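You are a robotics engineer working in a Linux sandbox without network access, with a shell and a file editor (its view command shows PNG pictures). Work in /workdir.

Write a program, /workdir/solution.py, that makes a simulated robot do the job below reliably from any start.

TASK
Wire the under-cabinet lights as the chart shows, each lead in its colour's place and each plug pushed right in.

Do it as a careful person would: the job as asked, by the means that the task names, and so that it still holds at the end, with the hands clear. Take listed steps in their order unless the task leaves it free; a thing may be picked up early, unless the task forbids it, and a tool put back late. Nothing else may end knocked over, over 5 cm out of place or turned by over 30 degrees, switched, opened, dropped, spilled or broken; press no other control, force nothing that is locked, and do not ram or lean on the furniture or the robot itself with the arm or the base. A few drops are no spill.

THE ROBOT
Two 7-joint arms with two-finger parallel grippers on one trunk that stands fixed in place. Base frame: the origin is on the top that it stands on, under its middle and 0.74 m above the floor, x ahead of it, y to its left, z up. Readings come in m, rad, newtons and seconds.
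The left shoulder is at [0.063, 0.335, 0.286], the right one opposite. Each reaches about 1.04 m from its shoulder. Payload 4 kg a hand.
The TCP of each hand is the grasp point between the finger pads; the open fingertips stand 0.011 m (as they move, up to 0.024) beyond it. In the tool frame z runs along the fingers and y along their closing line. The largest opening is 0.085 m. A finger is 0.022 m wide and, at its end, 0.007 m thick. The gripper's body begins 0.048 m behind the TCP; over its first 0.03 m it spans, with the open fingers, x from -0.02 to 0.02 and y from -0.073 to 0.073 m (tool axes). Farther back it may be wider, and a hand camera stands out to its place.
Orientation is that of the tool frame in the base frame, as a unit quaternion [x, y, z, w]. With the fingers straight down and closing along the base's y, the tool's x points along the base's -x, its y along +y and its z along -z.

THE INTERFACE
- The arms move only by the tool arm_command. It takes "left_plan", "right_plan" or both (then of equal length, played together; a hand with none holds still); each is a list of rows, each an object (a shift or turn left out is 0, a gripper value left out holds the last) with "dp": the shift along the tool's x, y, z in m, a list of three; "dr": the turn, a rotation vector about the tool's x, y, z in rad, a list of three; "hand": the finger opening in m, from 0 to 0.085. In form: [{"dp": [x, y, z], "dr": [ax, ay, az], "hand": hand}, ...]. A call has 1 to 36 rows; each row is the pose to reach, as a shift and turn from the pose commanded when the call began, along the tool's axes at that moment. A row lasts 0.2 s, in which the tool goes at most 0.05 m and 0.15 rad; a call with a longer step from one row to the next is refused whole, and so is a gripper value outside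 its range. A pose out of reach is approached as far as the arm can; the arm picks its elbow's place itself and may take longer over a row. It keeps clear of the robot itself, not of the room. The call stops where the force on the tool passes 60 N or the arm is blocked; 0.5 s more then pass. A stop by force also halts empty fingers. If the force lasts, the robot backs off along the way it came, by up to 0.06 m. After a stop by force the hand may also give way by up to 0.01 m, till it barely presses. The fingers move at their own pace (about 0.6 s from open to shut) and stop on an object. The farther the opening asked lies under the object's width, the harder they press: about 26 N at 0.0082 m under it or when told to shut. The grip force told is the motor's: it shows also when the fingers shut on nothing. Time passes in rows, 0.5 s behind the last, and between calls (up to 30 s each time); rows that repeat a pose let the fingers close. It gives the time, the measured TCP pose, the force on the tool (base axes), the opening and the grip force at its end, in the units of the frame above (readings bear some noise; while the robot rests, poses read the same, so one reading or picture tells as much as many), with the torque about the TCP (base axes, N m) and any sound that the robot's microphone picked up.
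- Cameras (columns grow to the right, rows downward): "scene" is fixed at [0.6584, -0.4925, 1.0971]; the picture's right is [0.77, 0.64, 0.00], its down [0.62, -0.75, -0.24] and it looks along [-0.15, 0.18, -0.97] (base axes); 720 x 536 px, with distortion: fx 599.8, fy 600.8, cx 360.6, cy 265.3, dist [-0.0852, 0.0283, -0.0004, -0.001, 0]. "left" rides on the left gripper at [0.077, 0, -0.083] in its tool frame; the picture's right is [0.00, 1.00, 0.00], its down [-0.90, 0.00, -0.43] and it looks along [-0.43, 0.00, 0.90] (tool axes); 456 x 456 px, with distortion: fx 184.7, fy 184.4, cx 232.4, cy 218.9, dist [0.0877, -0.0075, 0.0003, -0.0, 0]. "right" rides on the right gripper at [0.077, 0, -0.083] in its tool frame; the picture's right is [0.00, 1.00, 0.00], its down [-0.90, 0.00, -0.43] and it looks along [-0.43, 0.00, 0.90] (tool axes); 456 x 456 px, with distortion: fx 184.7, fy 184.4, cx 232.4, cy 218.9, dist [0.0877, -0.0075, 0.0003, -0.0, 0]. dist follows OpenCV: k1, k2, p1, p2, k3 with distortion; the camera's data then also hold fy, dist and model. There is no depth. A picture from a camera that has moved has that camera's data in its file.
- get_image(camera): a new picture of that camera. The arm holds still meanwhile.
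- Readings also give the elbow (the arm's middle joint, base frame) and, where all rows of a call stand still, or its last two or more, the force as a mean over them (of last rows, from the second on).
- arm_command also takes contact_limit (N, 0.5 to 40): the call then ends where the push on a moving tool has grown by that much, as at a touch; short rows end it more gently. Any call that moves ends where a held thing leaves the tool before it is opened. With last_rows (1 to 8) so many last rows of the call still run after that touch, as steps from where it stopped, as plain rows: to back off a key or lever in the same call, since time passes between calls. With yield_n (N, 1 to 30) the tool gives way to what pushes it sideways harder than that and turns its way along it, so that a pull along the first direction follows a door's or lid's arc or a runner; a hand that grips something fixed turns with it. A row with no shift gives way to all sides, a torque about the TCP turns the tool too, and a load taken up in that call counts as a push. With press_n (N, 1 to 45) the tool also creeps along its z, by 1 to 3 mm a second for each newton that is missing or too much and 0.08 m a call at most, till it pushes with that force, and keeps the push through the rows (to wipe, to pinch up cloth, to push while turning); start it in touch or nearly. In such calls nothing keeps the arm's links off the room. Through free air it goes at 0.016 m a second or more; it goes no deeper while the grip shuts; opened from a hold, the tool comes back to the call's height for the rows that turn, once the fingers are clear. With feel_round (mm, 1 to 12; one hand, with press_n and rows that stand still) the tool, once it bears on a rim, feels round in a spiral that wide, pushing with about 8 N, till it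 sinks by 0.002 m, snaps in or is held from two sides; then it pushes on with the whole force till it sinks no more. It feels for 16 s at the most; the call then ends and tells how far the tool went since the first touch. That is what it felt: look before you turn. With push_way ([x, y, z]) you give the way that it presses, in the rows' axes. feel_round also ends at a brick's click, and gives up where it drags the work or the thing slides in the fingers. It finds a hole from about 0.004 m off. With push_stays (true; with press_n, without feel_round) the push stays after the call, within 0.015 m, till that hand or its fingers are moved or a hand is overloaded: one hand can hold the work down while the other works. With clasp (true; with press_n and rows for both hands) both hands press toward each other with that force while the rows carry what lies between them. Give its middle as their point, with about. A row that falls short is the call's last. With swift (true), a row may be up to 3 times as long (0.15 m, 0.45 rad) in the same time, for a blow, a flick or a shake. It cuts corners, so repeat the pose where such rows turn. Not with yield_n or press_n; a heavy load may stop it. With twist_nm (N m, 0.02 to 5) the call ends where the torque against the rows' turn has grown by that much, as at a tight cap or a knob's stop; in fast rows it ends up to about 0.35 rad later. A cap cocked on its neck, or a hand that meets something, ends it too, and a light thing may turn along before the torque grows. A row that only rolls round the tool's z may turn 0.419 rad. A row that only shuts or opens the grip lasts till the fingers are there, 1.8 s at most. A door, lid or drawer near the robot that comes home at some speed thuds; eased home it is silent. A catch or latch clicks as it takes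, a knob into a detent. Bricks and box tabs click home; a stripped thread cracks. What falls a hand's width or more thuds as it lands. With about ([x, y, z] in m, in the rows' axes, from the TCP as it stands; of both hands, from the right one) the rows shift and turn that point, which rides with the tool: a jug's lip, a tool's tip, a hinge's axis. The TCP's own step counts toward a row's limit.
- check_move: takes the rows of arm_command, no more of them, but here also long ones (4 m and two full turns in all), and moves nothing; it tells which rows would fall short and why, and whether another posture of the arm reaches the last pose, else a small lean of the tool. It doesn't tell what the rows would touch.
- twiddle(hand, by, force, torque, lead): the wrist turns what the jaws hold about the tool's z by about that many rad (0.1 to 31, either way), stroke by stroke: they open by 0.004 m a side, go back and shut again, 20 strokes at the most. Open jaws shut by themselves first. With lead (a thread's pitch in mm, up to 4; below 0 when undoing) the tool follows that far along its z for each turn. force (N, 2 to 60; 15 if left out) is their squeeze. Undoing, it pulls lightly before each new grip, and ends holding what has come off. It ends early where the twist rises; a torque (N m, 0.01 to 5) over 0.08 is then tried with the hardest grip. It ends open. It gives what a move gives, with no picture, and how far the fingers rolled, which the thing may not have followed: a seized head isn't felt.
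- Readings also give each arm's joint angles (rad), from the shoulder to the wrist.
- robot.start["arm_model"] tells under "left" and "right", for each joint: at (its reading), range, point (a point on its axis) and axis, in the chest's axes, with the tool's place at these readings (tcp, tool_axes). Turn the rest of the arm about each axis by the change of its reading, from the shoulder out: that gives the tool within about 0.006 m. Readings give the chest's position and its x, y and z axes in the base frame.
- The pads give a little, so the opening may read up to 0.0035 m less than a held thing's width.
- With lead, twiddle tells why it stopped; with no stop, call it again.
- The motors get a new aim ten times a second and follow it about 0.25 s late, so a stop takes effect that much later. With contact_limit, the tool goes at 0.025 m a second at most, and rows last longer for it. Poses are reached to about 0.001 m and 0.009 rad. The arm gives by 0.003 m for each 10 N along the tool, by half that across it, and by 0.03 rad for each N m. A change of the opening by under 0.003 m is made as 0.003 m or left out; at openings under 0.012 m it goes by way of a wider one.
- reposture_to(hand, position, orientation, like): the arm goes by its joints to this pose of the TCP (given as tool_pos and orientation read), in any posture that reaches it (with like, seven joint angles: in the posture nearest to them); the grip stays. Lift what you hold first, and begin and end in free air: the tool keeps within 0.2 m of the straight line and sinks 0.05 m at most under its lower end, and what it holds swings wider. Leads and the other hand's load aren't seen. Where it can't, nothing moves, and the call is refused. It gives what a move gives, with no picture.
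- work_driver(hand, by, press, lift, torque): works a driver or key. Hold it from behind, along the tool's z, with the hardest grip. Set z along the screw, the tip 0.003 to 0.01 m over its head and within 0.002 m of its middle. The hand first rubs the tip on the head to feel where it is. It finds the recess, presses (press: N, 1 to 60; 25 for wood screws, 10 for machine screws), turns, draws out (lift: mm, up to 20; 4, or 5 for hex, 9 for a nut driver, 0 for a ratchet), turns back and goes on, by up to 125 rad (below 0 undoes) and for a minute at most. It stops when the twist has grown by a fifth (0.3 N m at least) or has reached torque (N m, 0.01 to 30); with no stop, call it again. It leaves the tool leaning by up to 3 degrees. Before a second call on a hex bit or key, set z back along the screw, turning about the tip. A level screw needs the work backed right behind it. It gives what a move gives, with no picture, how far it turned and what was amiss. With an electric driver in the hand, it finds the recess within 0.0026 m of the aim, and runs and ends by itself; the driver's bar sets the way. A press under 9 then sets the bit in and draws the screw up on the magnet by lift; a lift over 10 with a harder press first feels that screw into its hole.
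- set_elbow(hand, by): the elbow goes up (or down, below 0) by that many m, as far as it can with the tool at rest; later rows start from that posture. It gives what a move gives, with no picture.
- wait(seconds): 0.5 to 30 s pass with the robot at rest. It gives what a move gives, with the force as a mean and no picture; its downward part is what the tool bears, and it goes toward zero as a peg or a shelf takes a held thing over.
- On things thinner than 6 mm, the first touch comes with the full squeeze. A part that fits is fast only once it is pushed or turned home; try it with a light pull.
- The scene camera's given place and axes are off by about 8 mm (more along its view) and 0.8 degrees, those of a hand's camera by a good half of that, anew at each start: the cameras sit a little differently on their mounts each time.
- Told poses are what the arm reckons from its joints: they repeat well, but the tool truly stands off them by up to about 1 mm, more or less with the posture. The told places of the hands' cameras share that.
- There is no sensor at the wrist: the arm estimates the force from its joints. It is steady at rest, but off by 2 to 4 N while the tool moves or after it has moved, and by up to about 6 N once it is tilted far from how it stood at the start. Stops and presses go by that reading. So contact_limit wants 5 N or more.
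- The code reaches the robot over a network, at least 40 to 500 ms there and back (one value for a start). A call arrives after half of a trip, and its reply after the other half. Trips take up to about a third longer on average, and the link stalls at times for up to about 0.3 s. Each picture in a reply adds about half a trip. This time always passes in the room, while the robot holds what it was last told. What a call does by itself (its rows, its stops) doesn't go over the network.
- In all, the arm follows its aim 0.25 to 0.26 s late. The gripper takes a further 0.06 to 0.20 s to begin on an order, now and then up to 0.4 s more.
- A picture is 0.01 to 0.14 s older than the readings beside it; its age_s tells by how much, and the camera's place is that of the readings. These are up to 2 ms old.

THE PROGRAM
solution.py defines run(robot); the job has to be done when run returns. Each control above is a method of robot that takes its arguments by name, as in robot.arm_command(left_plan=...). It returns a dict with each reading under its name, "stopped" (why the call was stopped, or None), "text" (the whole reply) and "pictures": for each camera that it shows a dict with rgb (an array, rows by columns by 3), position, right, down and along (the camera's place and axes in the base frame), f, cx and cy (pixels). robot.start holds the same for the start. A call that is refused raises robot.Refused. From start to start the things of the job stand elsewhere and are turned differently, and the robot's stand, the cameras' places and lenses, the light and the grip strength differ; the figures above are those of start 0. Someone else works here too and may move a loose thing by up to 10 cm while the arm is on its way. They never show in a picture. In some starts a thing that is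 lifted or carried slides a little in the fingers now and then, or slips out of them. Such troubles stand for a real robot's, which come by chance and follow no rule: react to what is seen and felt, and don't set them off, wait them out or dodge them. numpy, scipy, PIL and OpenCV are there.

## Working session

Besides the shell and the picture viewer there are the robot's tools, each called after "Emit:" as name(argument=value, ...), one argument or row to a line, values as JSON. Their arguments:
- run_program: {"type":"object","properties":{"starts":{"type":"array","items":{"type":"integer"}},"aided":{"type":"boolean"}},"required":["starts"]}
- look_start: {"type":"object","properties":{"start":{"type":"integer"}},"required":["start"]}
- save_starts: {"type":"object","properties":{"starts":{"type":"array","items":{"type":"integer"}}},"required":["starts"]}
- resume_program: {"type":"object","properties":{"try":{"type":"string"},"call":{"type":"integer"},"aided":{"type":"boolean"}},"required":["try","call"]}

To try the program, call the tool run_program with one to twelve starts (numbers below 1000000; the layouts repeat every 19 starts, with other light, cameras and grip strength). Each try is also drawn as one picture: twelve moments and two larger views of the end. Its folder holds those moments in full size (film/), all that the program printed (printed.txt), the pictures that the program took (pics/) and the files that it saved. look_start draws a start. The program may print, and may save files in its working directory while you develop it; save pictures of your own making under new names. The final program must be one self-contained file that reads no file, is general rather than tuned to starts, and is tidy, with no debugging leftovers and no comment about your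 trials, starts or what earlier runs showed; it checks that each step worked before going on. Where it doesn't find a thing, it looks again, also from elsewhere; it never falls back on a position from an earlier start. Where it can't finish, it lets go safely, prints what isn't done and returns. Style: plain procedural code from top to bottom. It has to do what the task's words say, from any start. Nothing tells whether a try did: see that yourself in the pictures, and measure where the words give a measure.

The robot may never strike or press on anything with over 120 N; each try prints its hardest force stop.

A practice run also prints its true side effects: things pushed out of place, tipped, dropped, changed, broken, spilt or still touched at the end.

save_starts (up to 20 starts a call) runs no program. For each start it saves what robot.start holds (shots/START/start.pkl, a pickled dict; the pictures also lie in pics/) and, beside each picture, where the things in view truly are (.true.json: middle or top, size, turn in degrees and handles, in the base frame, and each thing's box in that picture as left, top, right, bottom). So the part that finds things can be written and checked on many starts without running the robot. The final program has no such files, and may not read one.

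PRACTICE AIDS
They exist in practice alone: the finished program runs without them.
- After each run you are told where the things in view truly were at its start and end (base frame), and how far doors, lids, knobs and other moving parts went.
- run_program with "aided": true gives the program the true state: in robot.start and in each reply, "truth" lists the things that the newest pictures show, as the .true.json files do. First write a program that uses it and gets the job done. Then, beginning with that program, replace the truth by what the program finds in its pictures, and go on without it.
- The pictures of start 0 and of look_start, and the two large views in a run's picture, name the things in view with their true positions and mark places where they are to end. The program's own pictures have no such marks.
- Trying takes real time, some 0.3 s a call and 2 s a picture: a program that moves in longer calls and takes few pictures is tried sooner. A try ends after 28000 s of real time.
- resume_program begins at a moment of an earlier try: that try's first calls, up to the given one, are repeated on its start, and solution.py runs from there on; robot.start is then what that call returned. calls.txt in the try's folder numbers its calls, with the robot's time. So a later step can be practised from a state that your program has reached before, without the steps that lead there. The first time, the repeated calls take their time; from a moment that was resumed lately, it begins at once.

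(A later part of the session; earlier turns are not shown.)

```bash
cd /workdir && cat src/50_handle.py
```

```text
# ---------------------------------------------------------------- taking a plug off the bench

CARRY_Z = 0.058
CROWDED = 120.0
FIRM_DEPTH = 0.0212


def grip_axes(heading, hold, roll):
    return tool_axes(heading, hold["pitch"], roll) @ turn(UP * hold["flip"])


def holding(hold, centre, heading, roll):
    """The tool's pose that has the held thing's middle at centre."""
    axes = grip_axes(heading, hold, roll)
    return centre - axes @ hold["offset"], axes


def at_socket(hold, socket, out, z=SOCKET_Z):
    """The tool's pose that has the held plug's middle so far out from the socket."""
    rail = state["rail"]
    return holding(hold, on_rail(rail, SOCKETS[socket], -out, z), rail[2] + np.pi / 2, socket_roll(hold, socket)[0])


def socket_roll(hold, socket):
    """The roll about the plug that lets the arm reach the socket, and the strain that is left."""
    rail = state["rail"]
    options = [(sum(strain(*holding(hold, on_rail(rail, SOCKETS[socket], y, SOCKET_Z), rail[2] + np.pi / 2, roll))
                    for y in (-0.05, 0.0)) + 0.01 * abs(roll), roll) for roll in np.radians(np.arange(-40, 41, 2.5))]
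    return min(options)[::-1]


def holds_for(centre, heading, clearance, pitches, rolls):
    """The ways to grip a lying thing with the fingertips clearance over the bench, as (cost, hold), best first."""
    options = []
    for flip in (0.0, np.pi):
        for pitch in np.radians(pitches):
            for roll in np.radians(rolls):
                lowest = (FINGER_END * np.cos(pitch) * np.cos(roll) + 0.011 * abs(np.sin(pitch))
                          + 0.017 * abs(np.sin(roll)))
                depth = (clearance + lowest - centre[2]) / (np.cos(pitch) * np.cos(roll))
                hold = {"flip": flip, "pitch": pitch, "roll": roll}
                hold["offset"] = depth * UP + grip_axes(heading, hold, roll).T @ (0.0025 * level(heading))
                options.append((strain(*holding(hold, centre, heading, roll)) + 0.03 * abs(pitch - 0.03)
                                + 0.08 * abs(roll), hold))
    return sorted(options, key=lambda option: option[0])


def plan_hold(plug, socket):
    """How to take a lying plug so that the arm also reaches its socket, with the hand clear of the rail."""
    centre = np.r_[plug["centre"], PLUG_RADIUS]
    best = (np.inf, None)
    for cost, hold in holds_for(centre, plug["heading"], 0.0015, range(-10, 31, 5), range(-20, 21, 5)):
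        if cost > best[0]:
            break
        start = lean_and_spin(*holding(hold, centre, plug["heading"], hold["roll"]))[1]
        end = lean_and_spin(*at_socket(hold, socket, 0.0))[1]
        cost += socket_roll(hold, socket)[1] + 0.02 * abs(end - start)
        best = min(best, (cost, hold), key=lambda option: option[0])
    return best[1]


def foreign(view, plug, colours):
    """A map of where one of these colours shows more than the plug's own."""
    return (np.max([view[colour] for colour in colours], axis=0) > np.maximum(view[plug["colour"]], 0.5)).astype(np.float32)


def plan_grip(view, plug):
    """Where the fingers find most room: how crowded that is, how far back along the plug, and their two gaps."""
    def covered(kind, along, across):
        return area(view, view[kind], plug["centre"], plug["heading"], along, across)

    ends = [covered("clutter", along, (5, 11)) + covered("clutter", along, (-5, -11)) for along in ((16, 21), (-17, -22))]
    on_top = sum(area(view, foreign(view, plug, [colour]), plug["centre"], plug["heading"], (-14, reach), (-4, 4))
                 for colour, reach in (("white", 11), ("blue", 22)))
    options = []
    for back in (0, 4):
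        along = (-14 - back, 9 - back)
        fingers = [min((covered("clutter", along, (10 * side, (15 + gap) * side))
                        + 4 * covered("tall", along, (10 * side, (15 + gap) * side))
                        + 0.1 * covered("fixed", along, (15 * side, (35 + gap) * side)) - gap, gap)
                       for gap in (2, 4)) for side in (1, -1)]
        (left, left_gap), (right, right_gap) = fingers
        options.append((left + right + 2 * min(left, right) + 6 * min(ends) + 4 * on_top + 4 * back + 16,
                        0.001 * back, 0.001 * left_gap, 0.001 * right_gap))
    return min(options)


def look_closely(robot, plug, flip):
    """The plug as seen from right above it, with the plan of the bench round it; None if it is no longer there."""
    centre = np.r_[plug["centre"], 0.0]
    poses = [camera_pose(centre, centre + 0.175 * UP, tool_axes(plug["heading"] + flip + half)) for half in (0, np.pi)]
    costs = [strain(place, axes) + 0.1 * np.linalg.norm(axes[:2, 2]) for place, axes in poses]
    place, axes = poses[int(costs[1] + 0.015 < costs[0])]
    move(robot, [(place + 0.04 * UP, axes), (place, axes)], opening=NARROW)
    view = plan_view([bench_picture(robot)], centre[:2] - 0.08, centre[:2] + 0.08)
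    fits = [settle_plug(view, plug["colour"], centre + offset * level(plug["heading"] + np.pi / 2), plug["heading"])
            for offset in (0.0, -0.005, 0.005)]
    fit = max(fits, key=lambda fit: fit["score"])
    same = np.linalg.norm(fit["centre"] - plug["centre"]) < 0.012 and abs(wrap(fit["heading"] - plug["heading"])) < 0.4
    return (fit if same and fit["score"] > np.clip(plug["score"] - 0.2, 0.55, 0.65) else None), view


def holds_plug():
    return 0.0115 < state["reply"]["right_opening"] < 0.0155


def come_down(robot, place, axes, opening, limit):
    """Lower the open fingers to a pose, gently; True if they get there, or as near as a cable under them allows."""
    if move(robot, [(place + 0.07 * UP, axes), (place + 0.05 * UP, axes)], step=0.03, opening=opening):
        move(robot, [(place, axes)], step=0.005, contact_limit=limit)
    short = np.linalg.norm(pose()[0] - place)
    if 0.0015 < short < 0.005:
        move(robot, [(np.r_[place[:2], pose()[0][2] - 0.0007], axes)])
    return short < 0.005


def let_go(robot, opening=NARROW):
    set_fingers(robot, opening)
    place, axes = pose()
    clear = place - 0.03 * axes[:, 2]
    move(robot, [(clear, axes), (np.r_[clear[:2], max(clear[2], HOVER_Z + 0.02)], axes)], step=0.025)


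def pick_up(robot, view, plug, socket):
    """Take the plug off the bench; returns how it is held, or None."""
    _, back, left, right = plan_grip(view, plug)
    hold = plan_hold(plug, socket)
    centre, heading = np.r_[plug["centre"], PLUG_RADIUS], plug["heading"]
    shift = (left - right) / 2 * level(heading + np.pi / 2) - back * level(heading)
    place, axes = holding(hold, centre + shift, heading, hold["roll"])
    opening = 2 * PLUG_RADIUS + left + right
    if come_down(robot, place, axes, opening, 12):
        set_fingers(robot, 0.0)
        place = pose()[0]
        hold["offset"] = axes.T @ (centre - place) * [1, 0, 1]
        if holds_plug() and move(robot, [(place + (CARRY_Z - PLUG_RADIUS) * UP, axes)], step=0.005, contact_limit=8):
            if holds_plug():
                return hold
        elif holds_plug():
            move(robot, [(place + 0.002 * UP, axes)], step=0.005, contact_limit=8)
    let_go(robot, opening)
    return None


def put_down(robot, hold, near):
    """Lay the held plug on a free patch of the bench near a point, where it can be taken again with an upright hand."""
    rail, view = state["rail"], state["view"]
    place, axes = pose()
    closing = axes @ turn(-UP * hold["flip"])[:, 1]
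    heading = np.arctan2(-closing[0], closing[1])
    x, y = rail_coordinates(rail, place + axes @ hold["offset"])
    if y > -0.045:
        move(robot, [(place - (y + 0.05) * level(rail[2] + np.pi / 2), axes)], step=0.005, contact_limit=20)
    upright = dict(hold, pitch=0.0)
    spots = [on_rail(rail, x + aside, -out, PLUG_RADIUS + 0.002)
             for aside in np.arange(-0.08, 0.081, 0.01) for out in np.arange(0.05, 0.161, 0.01)]
    spot = min(spots, key=lambda spot: area(view, view["clutter"], spot[:2], heading, (-24, 24), (-24, 24))
               + 1000 * np.linalg.norm(spot[:2] - near[:2]) + 3000 * strain(*holding(upright, spot, heading, 0.0)))
    roll = min(np.radians(np.arange(-40, 41, 5)), key=lambda r: strain(*holding(hold, spot, heading, r)) + 0.01 * abs(r))
    place, axes = holding(hold, spot + 0.017 * abs(np.sin(roll)) * UP, heading, roll)
    move(robot, [(place + 0.04 * UP, axes), (place, axes)], step=0.01, contact_limit=10)
    let_go(robot)


# ---------------------------------------------------------------- pushing a plug in

def carry(robot, hold, socket):
    """Bring the held plug in front of its socket; where its cable is caught, go back a little and try higher up."""
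    for height in (CARRY_Z, CARRY_Z + 0.04):
        start = pose()
        way = [at_socket(hold, socket, out, z) for out, z in ((0.05, height), (0.045, height), (0.04, SOCKET_Z))]
        if move(robot, way, step=0.012, contact_limit=10) or not holds_plug():
            return holds_plug()
        place, axes = pose()
        back = start[0] - place
        move(robot, [(np.r_[(place + back * 0.04 / max(np.linalg.norm(back), 0.04))[:2], start[0][2]], axes)],
             step=0.012, contact_limit=10)
    return False


def ease_off(robot):
    """After a push the arm's aim lies beyond the hand: creep back till it barely presses."""
    inward = level(state["rail"][2] + np.pi / 2)
    if np.array(state["reply"]["right_wrist_force"]) @ inward < -5:
        command(robot, [{}] * 6, press_n=2, push_way=(pose()[1].T @ inward).tolist())
    state["aim"]["right"] = None


def rock_home(robot, hold, socket, angles=(0, 6, 12, 18, 6, -6, -12)):
    """Push a plug whose pin is in the socket, tipping it up and down (degrees) till it clicks."""
    rail = state["rail"]
    across, inward = level(rail[2]), level(rail[2] + np.pi / 2)
    tipped, clicked = 0.0, False
    for angle in np.radians(angles):
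        if clicked or not holds_plug() or hold["pitch"] + angle < np.radians(-16):
            break
        place, axes = pose()
        force = np.array(state["reply"]["right_wrist_force"])
        give = 0.00015 * (force @ across) * across + 0.0003 * force[2] * UP
        rows = [{"dp": (share * axes.T @ give).tolist(), "dr": (share * (angle - tipped) * axes.T @ across).tolist()}
                for share in (1 / 3, 2 / 3, 1, 1, 1, 1, 1, 1)]
        command(robot, rows, press_n=24, push_way=(axes.T @ inward).tolist(),
                about=(axes.T @ (socket_place(rail, socket) - place)).tolist())
        tipped, clicked = angle, heard("snap") > 0
    ease_off(robot)
    return clicked


def pin_is_in(hold):
    place, axes = pose()
    return rail_coordinates(state["rail"], place + axes @ hold["offset"])[1] > 0.0015 - PLUG_HALF


def push_in(robot, hold, socket):
    """Feel for the socket with the held plug and push till it clicks."""
    place, axes = at_socket(hold, socket, PLUG_HALF + 0.005)
    move(robot, [(place, axes)], step=0.005, contact_limit=8)
    inward = axes.T @ level(state["rail"][2] + np.pi / 2)
    command(robot, [{}] * 8, press_n=26, feel_round=5, push_way=inward.tolist())
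    clicked = heard("snap") > 0
    if not clicked and pin_is_in(hold):
        return rock_home(robot, hold, socket)
    ease_off(robot)
    return clicked


def plug_in(robot, hold, socket):
    """Take the held plug to its socket and push it home, or else lay it down again; the hand ends clear."""
    start = pose()[0]
    if carry(robot, hold, socket):
        start = pose()[0]
        if push_in(robot, hold, socket):
            state["seated"].add(socket)
        elif pin_is_in(hold) or not holds_plug():
            state["doubtful"].add(socket)
    if holds_plug() and socket not in state["seated"] | state["doubtful"]:
        put_down(robot, hold, start)
    else:
        let_go(robot)


def grip_seated(robot, socket, gap):
    """Close the fingers where the plug stands in this socket; returns the hold, or None if they can't get there."""
    holds = [{"flip": flip, "pitch": 0.0, "offset": np.array([-0.003 * np.cos(flip), 0.0, 0.013])}
             for flip in (0.0, np.pi)]
    hold = min(holds, key=lambda hold: socket_roll(hold, socket)[1] + 0.003 * hold["flip"])
    if not come_down(robot, *at_socket(hold, socket, SEATED_OUT + gap), NARROW, 10):
        return None
    set_fingers(robot, 0.0)
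    return hold


def draw_out(robot, hold, socket):
    """Pull the held plug out of its socket; True if it had been fast."""
    pops = state["pops"]
    state["seated"].discard(socket)
    move(robot, [at_socket(hold, socket, 0.04)], step=0.004, contact_limit=25)
    was_fast, state["pops"] = state["pops"] > pops, pops
    return was_fast


def take_out(robot, socket):
    """Grip the plug in this socket and draw it out; returns the hold, or None if the fingers don't find it."""
    hold = grip_seated(robot, socket, 0.0)
    if hold is None or not holds_plug():
        state["doubtful"].add(socket)
        let_go(robot)
        return None
    draw_out(robot, hold, socket)
    return hold


def unplug(robot, socket):
    hold = take_out(robot, socket)
    if hold:
        put_down(robot, hold, on_rail(state["rail"], SOCKETS[socket], -0.09, 0.0))


# ---------------------------------------------------------------- freeing a plug

def others_than(view, plug):
    """A map of all that lies on the bench or stands over it, but for this plug and the start of its cable."""
    own = np.zeros(view["seen"].shape, np.uint8)
    line = np.vstack([plug["centre"] + np.outer([0.011, -0.011, PLUG_HALF], level(plug["heading"])[:2]), plug["cable"]])
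    cells = np.rint((line - view["origin"]) / CELL).astype(np.int32)
    cv2.polylines(own, [cells[:2]], False, 1, 18)
    cv2.polylines(own, [cells[2:4]], False, 1, 10)
    cv2.polylines(own, [cells[3:55]], False, 1, 7)
    return np.maximum(view["clutter"] * np.maximum(1 - own, foreign(view, plug, CABLE_LENGTH)), view["wired"])


def drawn_to(plug, index, shift):
    """Where a plug ends when the point of its cable with this index is shifted: further back, the slack goes first."""
    if index < 4:
        return plug["centre"] + shift[:2]
    gap = plug["cable"][index] + shift[:2] - plug["centre"]
    return plug["centre"] + gap * max(0.0, 1 - (PLUG_HALF + index * STRIDE) / np.linalg.norm(gap))


def plan_pull(view, plug, least):
    """The tool's pose for a pinch at a new place of a plug's cable, and the shift that takes the plug to a free patch."""
    rail, cable, centre = state["rail"], plug["cable"], plug["centre"]
    others = others_than(view, plug)

    def astray(point, nearest, farthest):
        out = -rail_coordinates(rail, point)[1]
        return max(0.0, nearest - out, out - farthest)

    pinches = []
    for index in range(min(45, len(cable) - 3)):
        ahead = (cable[index - 3] if index > 2 else centre) - cable[index + 2]
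        way = np.arctan2(ahead[1], ahead[0])
        cost = (2 * area(view, others, cable[index], way, (-12, 12), (-8, 8))
                + area(view, others, cable[index], way, (-12, 12), (-15, 15)) + 2.0 * index
                + sum(100 for point in state["pinched"] if np.linalg.norm(point - cable[index]) < 0.012)
                + 7000 * astray(cable[index], 0.035, -BENCH_EDGE - 0.02))
        pinches.append((cost, index, way))
    options = []
    for cost, index, way in sorted(pinches)[:12]:
        point = np.r_[cable[index], CABLE_RADIUS]
        effort, hold = holds_for(point, way, 0.0, range(-35, 36, 5), (-5, 0, 5))[0]
        to_lowest_corner = np.interp(hold["pitch"], [-0.2, 0.2], [-0.008, 0.013])
        place, axes = holding(hold, point + to_lowest_corner * level(way), way, hold["roll"])
        for length in least + np.array([0.005, 0.02, 0.035, 0.055]):
            for swerve in np.radians(np.arange(-105, 106, 15)):
                shift = -length * level(way + swerve)
                goal = drawn_to(plug, index, shift)
                faults = (astray(goal, 0.045, SAFE_OUT) + astray(point + shift, 0.045, SAFE_OUT + 0.08)
                          + max(0.0, least - np.linalg.norm(goal - centre))
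                          + strain(place + shift, axes) + strain(place, axes))
                crowd = area(view, others, goal, plug["heading"], (-22, 20), (-23, 23))
                options.append((cost + 0.6 * crowd + 3000 * faults + 1000 * effort + 10 * swerve ** 2 + 200 * length,
                                place, axes, shift))
    return min(options, key=lambda option: option[0])[1:] if options else None


def pull_cable(robot, view, plug, least):
    """Draw a plug by its cable to a free patch of the bench, at least so far away."""
    plan = plan_pull(view, plug, least)
    if plan is None:
        return
    place, axes, shift = plan
    point = (place + FINGER_END * axes[:, 2])[:2]
    state["pinched"].append(point)
    opening = 2 * CABLE_RADIUS + 0.011
    come_down(robot, place - 0.003 * UP, axes, opening, 7)
    touch = pose()[0]
    if np.linalg.norm(touch - place) < 0.005:
        move(robot, [(touch + 0.0007 * UP, axes)])
        by_boot = np.linalg.norm(point - plug["cable"][0]) < 0.014
        if 0.001 < set_fingers(robot, 0.0) < (0.008 if by_boot else 0.0055):
            beyond = max(0.0, -rail_coordinates(state["rail"], point + shift[:2])[1] - SAFE_OUT)
            release = touch + shift + beyond * level(state["rail"][2] + np.pi / 2) + 0.005 * UP
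            way = [touch + 0.25 * shift + 0.02 * UP, touch + shift + 0.015 * UP, release]
            move(robot, [(spot, axes) for spot in way], step=0.005, contact_limit=8)
    let_go(robot, opening)


def haul_in(robot, view, plug):
    """Draw a seated plug out, lift it till its lead hangs from it, lay the lead along the rail and plug it in again."""
    rail, socket, length = state["rail"], plug["socket"], CABLE_LENGTH[plug["colour"]]
    hold = take_out(robot, socket)
    if hold is None:
        return
    low, axes = at_socket(hold, socket, 0.04, CARRY_Z + 0.02)
    options = []
    for aside in length * np.outer([-1, 1], np.arange(0.4, 0.81, 0.05)).ravel():
        top = np.r_[(low + aside * level(rail[2]))[:2], length + 0.03]
        landing = on_rail(rail, SOCKETS[socket] + aside, -0.09, 0.0)[:2]
        options.append((area(view, view["clutter"], landing, rail[2], (-40, 40), (-35, 35))
                        + 20000 * strain(top, axes) - 500 * abs(aside), aside, top))
    _, aside, top = min(options, key=lambda option: option[0])
    if move(robot, [(low, axes), (top, axes)], step=0.005, contact_limit=8):
        arc = [(low + aside * (1 - np.sin(angle)) * level(rail[2]) + (top[2] - low[2]) * np.cos(angle) * UP, axes)
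               for angle in np.radians(np.arange(15, 91, 15))]
        move(robot, arc, step=0.015)
    plug_in(robot, hold, socket)


def fetch_end(robot, view, plug, tries):
    """Bring out the far end of a plug's cable, which lies under something or hangs over the bench's edge."""
    if "socket" in plug and (hangs(plug) or tries > 1):
        haul_in(robot, view, plug)
    elif len(plug["cable"]) > 20:
        end = far_end(plug)
        pull_cable(robot, view, dict(end, cable=end["cable"][:-12]), 0.055)


# ---------------------------------------------------------------- checking the sockets

def plug_gap(picture, socket):
    """By how much the plug in this socket stands out further than a seated one; infinite if none is seen."""
    rail, cell = state["rail"], 0.0005
    along, across = np.mgrid[-0.026:-0.003:cell, -0.0105:0.0106:cell]
    corner = on_rail(rail, SOCKETS[socket] - 0.0145, -0.051, SOCKET_Z)
    colours, _ = sample(picture, plane(corner, level(rail[2]), level(rail[2] + np.pi / 2), (77, 59), cell))
    white = any(colour == "white" and socket in names for colour, *names in CHART)
    shade = colours[..., 2].copy() if white else -colours[..., 0]
    row, _, score = peak(cv2.matchTemplate(shade, plug_shape(along, across)[0].astype(np.float32), cv2.TM_CCOEFF_NORMED))
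    return 0.051 - row * cell + along[0, 0] - SEATED_OUT if score > 0.6 else np.inf


def look_at_sockets(robot):
    """The gap of each plug that was put into a socket."""
    rail = state["rail"]
    used = state["seated"] | state["doubtful"]
    gaps = {}
    for first, last in ((7, 8), (9, 9), (3, 6), (0, 2)):
        names = list(SOCKETS)[first:last + 1]
        if used & set(names):
            target = on_rail(rail, np.mean([SOCKETS[name] for name in names]), -0.02, SOCKET_Z)
            move(robot, [camera_pose(target, target + 0.15 * UP, tool_axes(rail[2] - np.pi / 2))], opening=NARROW)
            picture = hand_picture(robot)
            gaps.update({name: plug_gap(picture, name) for name in names if name in used})
    return gaps


def reseat(robot, socket, gap, only_press):
    """Grip the plug that stands in this socket and push it home; True if it was loose or missing.

    One that won't click is drawn out and put in anew, unless it is only to be pressed."""
    hold = grip_seated(robot, socket, np.clip(gap, 0.0, 0.01) if np.isfinite(gap) else 0.004)
    loose = False
    if hold and state["reply"]["right_opening"] < 0.0115:
        state["seated"].discard(socket)
        loose = True
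    elif hold and rock_home(robot, hold, socket, [0] if only_press else [0, 6, 12, 0, -6, 0]):
        state["seated"].add(socket)
        loose = True
    elif hold and holds_plug() and not only_press:
        loose = not draw_out(robot, hold, socket)
        plug_in(robot, hold, socket)
        return loose
    let_go(robot)
    return loose


def check_sockets(robot):
    """Look at the sockets and seat each plug that is not surely right in; each pop that was heard has to be traced."""
    gaps = look_at_sockets(robot)
    pops, doubtful = state["pops"], state["doubtful"]
    state.update(pops=0, doubtful=set())
    for socket in sorted(gaps, key=lambda socket: -gaps[socket]):
        if socket in doubtful:
            reseat(robot, socket, gaps[socket], False)
        elif gaps[socket] > 0.002 or pops > 0:
            pops -= reseat(robot, socket, gaps[socket], gaps[socket] <= 0.002)
```

```bash
cd /workdir && cat src/90_run.py; cat build.sh; cat ed.py
```

```text
# ---------------------------------------------------------------- the job

def survey(robot, anchor, again):
    """A plan of the bench in front of the rail, with one picture right over the socket anchor; or from elsewhere."""
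    rail = state["rail"]
    aside, out, height = ((0.0, 0.095, 0.26), (0.07, 0.08, 0.30), (-0.06, 0.125, 0.27))[again % 3]
    stations = SOCKETS[anchor] + aside + 0.85 * height * np.arange(-4, 5)
    stations = np.unique(np.clip([x for x in stations if -0.12 < x < 0.74], -0.02, 0.64))
    if pose()[0][0] > on_rail(rail, 0.3, 0, 0)[0]:
        stations = stations[::-1]
    pictures = []
    for x in stations:
        target = on_rail(rail, x, -out, 0.0)
        move(robot, [camera_pose(target, target + height * UP, tool_axes(rail[2] - np.pi / 2))], opening=NARROW)
        if len(pictures) == 1:
            raise_elbow(robot)
        pictures.append(bench_picture(robot))
    state["view"] = plan_view(pictures, rail[:2] + [-0.22, -0.26], rail[:2] + [0.78, 0.02])
    return state["view"]


def first_move(lead, left_socket, right_socket):
    """The plug to start with and its socket, such that the loop opens and the other plug stays on the bench."""
    _, left, right = lead
    ahead = level(left["heading"]) + level(right["heading"])
    if np.cross(ahead, np.r_[left["centre"] - right["centre"], 0.0])[2] < 0:
        left, right = right, left
    return (left, left_socket) if ahead[0] > 0 and left["colour"] != "white" else (right, right_socket)


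def trouble(view, plug, socket):
    """How far the plug has to go and how crowded it lies."""
    way = (plug["centre"] - socket_place(state["rail"], socket)[:2]) * [1, 2]
    return np.linalg.norm(way) + 0.0003 * min(plan_grip(view, plug)[0], 200)


def open_lines(colour):
    """How many lines of this colour are still to be wired, and those of their sockets that have a plug."""
    lines = [names for shade, *names in CHART if shade == colour and not set(names) <= state["seated"]]
    return len(lines), [name for names in lines for name in names if name in state["seated"]]


def next_move(view, colour, left_socket, right_socket, misses):
    """The plug to take next for this line of the chart and its socket.

    Where it isn't found: the end of the lead from which a cable runs to it, if there is one, and None."""
    count, in_use = open_lines(colour)
    links, plugs = find_links(view, colour, in_use)
    leads = best_set([link for link in links if len(sockets_of(link)) < 2], count)[1]
    sure = [lead for lead in leads if lead[0] < (35 if len(leads) == count else 18)]
    spare = [plug for plug in plugs if "socket" not in plug and len(plug["cable"]) > 10
             and not any(same_body(plug, other) for lead in sure for other in lead[1:])]
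    for seated, socket in ((left_socket, right_socket), (right_socket, left_socket)):
        if seated in state["seated"]:
            found = [lead[2] for lead in sure if lead[1].get("socket") == seated]
            if len(sure) == count - 1:
                found += [lead[2] for lead in leads if lead[1].get("socket") == seated and lead[2]["score"] > 0.65]
                found += spare
            if found:
                return found[0], socket
            return next(plug for plug in plugs if plug.get("socket") == seated), None
    moves = [first_move(lead, left_socket, right_socket) for lead in sure if "socket" not in lead[1]]
    if moves:
        return min(moves, key=lambda move: trouble(view, *move))
    if not spare:
        return stray_cable(view, colour), None
    plug = max(spare, key=lambda plug: len(plug["cable"]))
    alone = len(in_use) == len(sure) and (misses > 2 or hangs(plug))
    return plug, right_socket if alone else None


def doubt(view, colour, names):
    """How much better the cables are explained if those from these two sockets do not run to each other."""
    count, in_use = open_lines(colour)
    links, _ = find_links(view, colour, names + in_use)
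    joined = (best_set([link for link in links if sockets_of(link) == set(names)], 1)[0]
              + best_set([link for link in links if not sockets_of(link) & set(names)], count)[0])
    return joined - best_set([link for link in links if sockets_of(link) != set(names)], count + 1)[0]


def mixed_up(robot, colour, names):
    """Whether the plugs in these two sockets plainly belong to two leads, as they may where cables ran together."""
    if open_lines(colour)[0] == 0 or state["mix_ups"] > 2:
        return False
    mixed = doubt(survey(robot, names[0], 0), colour, names) > 12
    state["mix_ups"] += mixed
    return mixed


def wire(robot, colour, left_socket, right_socket):
    """Join two sockets by a lead of this colour, one plug after the other, looking anew after each step."""
    misses, pulls, regrips, failed_at = 0, 0, 0, np.full(2, np.inf)
    for step in range(16):
        if state["pops"] or state["doubtful"]:
            check_sockets(robot)
        if {left_socket, right_socket} <= state["seated"]:
            if step == 0 or not mixed_up(robot, colour, [left_socket, right_socket]):
                return
            unplug(robot, left_socket)
        if misses > 4:
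            return
        view = survey(robot, left_socket if left_socket in state["seated"] else right_socket, misses)
        plug, socket = next_move(view, colour, left_socket, right_socket, misses)
        if socket is None:
            if misses > 0 and plug is not None:
                fetch_end(robot, view, plug, misses - 1)
            misses += 1
            continue
        stuck = np.linalg.norm(plug["centre"] - failed_at) < 0.01
        fit, close_view = (None, None) if stuck else look_closely(robot, plug, plan_hold(plug, socket)["flip"])
        if stuck or (fit and plan_grip(close_view, fit)[0] > CROWDED * (1 + pulls ** 2)):
            pull_cable(robot, view, plug, 0.025)
            pulls, failed_at = pulls + 1, np.full(2, np.inf)
            continue
        hold = pick_up(robot, close_view, fit, socket) if fit else None
        if hold is None:
            failed_at = plug["centre"]
        elif hold["offset"][2] > FIRM_DEPTH and regrips < 2:
            put_down(robot, hold, fit["centre"])
            regrips, failed_at = regrips + 1, np.full(2, np.inf)
        else:
            plug_in(robot, hold, socket)
            misses, pulls, regrips, failed_at, state["pinched"] = 0, 0, 0, np.full(2, np.inf), []


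def withdraw(robot):
    """Set down what may still be in the hand, and take the hand up and away from the work."""
    state["aim"]["right"] = None
    place, axes = pose()
    if holds_plug():
        move(robot, [(np.r_[place[:2], FINGER_END + 0.004], axes)], step=0.005, contact_limit=8)
        let_go(robot)
        place, axes = pose()
    move(robot, [(np.r_[place[:2], max(place[2], 0.22)], axes)], opening=NARROW)


def run(robot):
    state.update(reply=robot.start, aim={}, seated=set(), doubtful=set(), pops=0, pinched=[], mix_ups=0)
    try:
        park_left_hand(robot)
        ready_right_hand(robot)
        if locate_rail(robot):
            for _ in range(4):
                for line in CHART:
                    wire(robot, *line)
                check_sockets(robot)
                if len(state["seated"]) == len(SOCKETS) and not state["pops"]:
                    break
        else:
            print("The rail with the sockets was not found.")
    except robot.Refused as refusal:
        print("A move was refused:", refusal)
    withdraw(robot)
    for colour, *names in CHART:
        if not set(names) <= state["seated"]:
            print(f"Not done: the {colour} lead from {names[0]} to {names[1]}.")
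#!/bin/bash
cd /workdir && cat src/*.py "$@" > solution.py && OFFLINE=1 python3 -c "import solution"
import re
def sub(f,a,b):
    s=open(f).read(); assert s.count(a)==1,(f,a,s.count(a)); open(f,'w').write(s.replace(a,b))
def subdef(f,name,new):
    s=open(f).read(); m=re.search(r'def '+name+r'\(.*?(\n\n\n|\Z)',s,re.S); open(f,'w').write(s.replace(m.group(0),new.strip('\n')+'\n\n\n' if new else ''))
D='src/00_head.py'; M='src/10_motion.py'; C='src/20_camera.py'; A='src/30_rail.py'; L='src/40_leads.py'; H='src/50_handle.py'; R='src/90_run.py'
```

```bash
cd /workdir && cat src/20_camera.py src/30_rail.py
```

```text
# ---------------------------------------------------------------- pictures

def corrected(picture, error):
    """The picture with its camera shifted and turned by error, given in the camera's own axes."""
    axes = np.stack([picture["right"], picture["down"], picture["along"]], axis=1)
    right, down, along = (axes @ turn(error[3:])).T
    return dict(picture, position=picture["position"] + axes @ error[:3], right=right, down=down, along=along)


def project(picture, points):
    offset = np.asarray(points, float) - picture["position"]
    depth = np.maximum(offset @ picture["along"], 1e-3)
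    x = np.clip(offset @ picture["right"] / depth, -1.6, 1.6)
    y = np.clip(offset @ picture["down"] / depth, -1.6, 1.6)
    k1, k2, p1, p2, k3 = picture["dist"]
    r2 = x * x + y * y
    gain = 1 + r2 * (k1 + r2 * (k2 + r2 * k3))
    return np.stack([picture["cx"] + picture["f"] * (x * gain + 2 * p1 * x * y + p2 * (r2 + 2 * x * x)),
                     picture["cy"] + picture["fy"] * (y * gain + p1 * (r2 + 2 * y * y) + 2 * p2 * x * y)], axis=-1)


def sample(picture, points):
    """The colours that the picture shows at a grid of points, and where it shows them at all."""
    pixels = project(picture, points).astype(np.float32)
    colours = cv2.remap(picture["rgb"].astype(np.float32), pixels, None, cv2.INTER_CUBIC,
                        borderMode=cv2.BORDER_REPLICATE)
    return np.maximum(colours, 1.0), cv2.remap(picture["clear"], pixels, None, cv2.INTER_NEAREST) > 0


def plane(origin, across, along, shape, cell):
    """A grid of points: columns go across, rows go along."""
    rows, columns = np.mgrid[:shape[0], :shape[1]] * cell
    return origin + columns[..., None] * np.asarray(across) + rows[..., None] * np.asarray(along)


def without(picture, points):
    """The picture with the outline of these points marked as hidden."""
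    clear = picture["clear"].copy()
    cv2.fillConvexPoly(clear, cv2.convexHull(np.rint(project(picture, points)).astype(np.int32)), 0)
    return dict(picture, clear=clear)


def without_gripper(picture, place, axes, opening):
    half = opening / 2 + 0.011
    corners = [(0.013, half, FINGER_END + 0.003), (0.018, half + 0.022, -0.018), (0.022, 0.08, -0.05),
               (0.045, 0.08, -0.09)]
    points = np.array([(x, side * y, z) for x, y, z in corners for side in (-1, 1)])
    return without(picture, place + points @ axes.T)


def take_picture(robot, camera):
    reply = robot.get_image(camera=camera)
    state["pops"] += str(reply.get("heard")).count("pop")
    picture = reply["pictures"][camera]
    return dict(picture, clear=np.ones(picture["rgb"].shape[:2], np.uint8))


def hand_picture(robot):
    picture = corrected(take_picture(robot, "right"), state["camera error"])
    return without_gripper(picture, *pose(), state["reply"]["right_opening"])


def peak(scores):
    """Row, column and height of the highest score, between the cells."""
    row, column = np.unravel_index(scores.argmax(), scores.shape)
    padded = np.pad(scores, 1, mode="reflect")
    place = []
    for index, (a, b, c) in ((row, padded[row:row + 3, column + 1]), (column, padded[row + 1, column:column + 3])):
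        place.append(index + (a - c) / (2 * min(a - 2 * b + c, -1e-9)))
    return place[0], place[1], scores[row, column]


# ---------------------------------------------------------------- the rail and its sockets

def on_rail(rail, x, y, z):
    """A point given in the rail's axes; the rail is (x, y, turn) of the driver's socket."""
    return np.array([rail[0], rail[1], z]) + x * level(rail[2]) + y * level(rail[2] + np.pi / 2)


def rail_coordinates(rail, points):
    offsets = np.asarray(points)[..., :2] - rail[:2]
    return offsets @ level(rail[2])[:2], offsets @ level(rail[2] + np.pi / 2)[:2]


def socket_place(rail, name):
    return on_rail(rail, SOCKETS[name], 0.0, SOCKET_Z)


def find_rail(picture):
    """The rail's pose from its pattern of pale and dark tops, and how well that fits."""
    cell = 0.002
    y, x = np.mgrid[-0.014:0.09:cell, -0.13:0.65:cell]
    pattern = np.full(x.shape, 0.4, np.float32)
    for low, high, shade in ((-0.107, 0.022, 1.0), (0.046, 0.128, 0.2), (0.152, 0.316, 1.0)):
        pattern[(x > low) & (x < high) & (y > 0) & (y < 0.052)] = shade
    for name in ("light 1", "light 2", "light 3"):
        pattern[np.hypot(x - SOCKETS[name], y - 0.045) < 0.028] = 0.95
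        pattern[(abs(x - SOCKETS[name]) < 0.014) & (y > 0) & (y < 0.024)] = 0.9
    best = (-1.0, None)
    for angle in np.radians(np.arange(-20, 20.1, 1.0)):
        across, along = level(angle), level(angle + np.pi / 2)
        origin = np.array([0.55, -0.15, BOX_TOP]) - 0.65 * across - 0.3 * along
        colours, _ = sample(picture, plane(origin, across, along, (300, 650), cell))
        row, column, score = peak(cv2.matchTemplate(colours[..., 2].copy(), pattern, cv2.TM_CCOEFF_NORMED))
        if score > best[0]:
            corner = origin + (column * cell - x[0, 0]) * across + (row * cell - y[0, 0]) * along
            best = (score, np.array([corner[0], corner[1], angle]))
    return best[1], best[0]


def find_holes(picture, rail, slack):
    """The pixels of the sockets on the pale boxes, looked for within slack of where the rail puts them."""
    cell, half = 0.0005, 12
    radius = np.hypot(*np.mgrid[-half:half + 1, -half:half + 1]) * cell
    across, inward = level(rail[2]), level(rail[2] + np.pi / 2)
    sights = {name: socket_place(rail, name) - picture["position"] for name in SOCKETS if "dimmer" not in name}
    names = [name for name, sight in sights.items() if np.linalg.norm(sight) < 0.26 and unit(sight) @ inward > 0.42]
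    holes = {}
    for name in names:
        blur = 0.7 * np.linalg.norm(sights[name]) / picture["f"] / cell
        holes[name] = cv2.GaussianBlur((radius > 0.0032).astype(np.float32), (0, 0), sigmaX=blur,
                                       sigmaY=blur / (unit(sights[name]) @ inward))
    reach = int(slack / cell) + half
    best = (0.0, {})
    for depth in 0.005 * np.arange(-int(slack / 0.005), int(slack / 0.005) + 1):
        maps = {}
        for name, hole in holes.items():
            origin = socket_place(rail, name) + depth * inward - reach * cell * (across + UP)
            colours, seen = sample(picture, plane(origin, across, UP, (2 * reach + 1,) * 2, cell))
            scores = cv2.matchTemplate(colours.mean(axis=2), hole, cv2.TM_CCOEFF_NORMED)
            whole = cv2.erode(seen.astype(np.uint8), np.ones_like(hole, np.uint8))[half:-half, half:-half]
            maps[name] = (origin, scores * whole)
        if not maps:
            break
        votes = sum(cv2.dilate(np.maximum(scores - 0.7, 0), np.ones((7, 7))) for _, scores in maps.values())
        row, column, vote = peak(cv2.blur(votes, (5, 5)))
        if vote > best[0]:
            best = (vote, {})
            for name, (origin, scores) in maps.items():
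                rows, columns = np.indices(scores.shape)
                r, c, score = peak(np.where(np.hypot(rows - row, columns - column) * cell < 0.004, scores, 0.0))
                if score > 0.78:
                    best[1][name] = project(picture, origin + (c + half) * cell * across + (r + half) * cell * UP)
    return best[1]


def fit_rail_and_camera(pictures, rail):
    """The rail's pose and the hand camera's error that make all pictures agree, and whether they do."""
    values = np.r_[rail, np.zeros(6)]
    spread = np.array([0.05, 0.05, 0.05, 0.005, 0.005, 0.008, 0.01, 0.01, 0.01])
    guess = values.copy()
    for slack in (0.035, 0.012, 0.004):
        holes = [find_holes(corrected(picture, values[3:]), values[:3], slack) for picture in pictures]

        def misses(trial):
            parts = [0.3 * (trial - guess) / spread]
            for picture, found in zip(pictures, holes):
                camera = corrected(picture, trial[3:])
                parts += [project(camera, socket_place(trial, name)) - pixel for name, pixel in found.items()]
            return np.concatenate(parts)

        values = least_squares(misses, values, loss="soft_l1", f_scale=0.5, x_scale=spread).x
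    errors = np.linalg.norm(misses(values)[9:].reshape(-1, 2), axis=1)
    good = np.sum(errors < 1.2) >= max(14, 0.8 * len(errors)) and sum(map(bool, holes)) >= len(pictures) - 1
    return values[:3], values[3:], good


def measure_rail(robot, rail):
    """Look into the sockets from several sides; this also tells how the camera sits on the hand."""
    views = [(0.09, 0.17, 90, 90), (0.24, 0.16, 62, 62), (0.48, 0.17, 90, 90), (0.28, 0.16, 120, 120),
             (0.24, 0.18, 90, 180), (0.40, 0.21, 90, 265), (0.20, 0.21, 90, 270)]
    pictures = []
    for x, distance, bearing, heading in views:
        target = on_rail(rail, x, 0.0, SOCKET_Z)
        toward = level(rail[2] + np.radians(bearing))
        axes = turn(np.radians(33) * np.cross(toward, UP)) @ tool_axes(rail[2] + np.radians(heading))
        place, axes = camera_pose(target, target + distance * unit(UP - toward), axes)
        move(robot, [(place, axes)] if pictures else [(place + 0.07 * UP, axes), (place, axes)], opening=NARROW)
        pictures.append(hand_picture(robot))
    return fit_rail_and_camera(pictures, rail)


def locate_rail(robot):
    """Find the rail in the scene's picture, or else from high above with the hand's camera, and measure it."""
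    state["camera error"] = np.zeros(6)
    for x in (None, 0.55, 0.45, 0.62):
        if x is None:
            picture = take_picture(robot, "scene")
        else:
            target = np.array([x, -0.25, 0.0])
            move(robot, [camera_pose(target, target + 0.42 * UP, tool_axes(-np.pi / 2))], opening=NARROW)
            picture = hand_picture(robot)
        rail, score = find_rail(picture)
        if score > 0.45:
            rail, error, good = measure_rail(robot, rail)
            if good:
                state.update({"rail": rail, "camera error": error})
                return True
    return False
```

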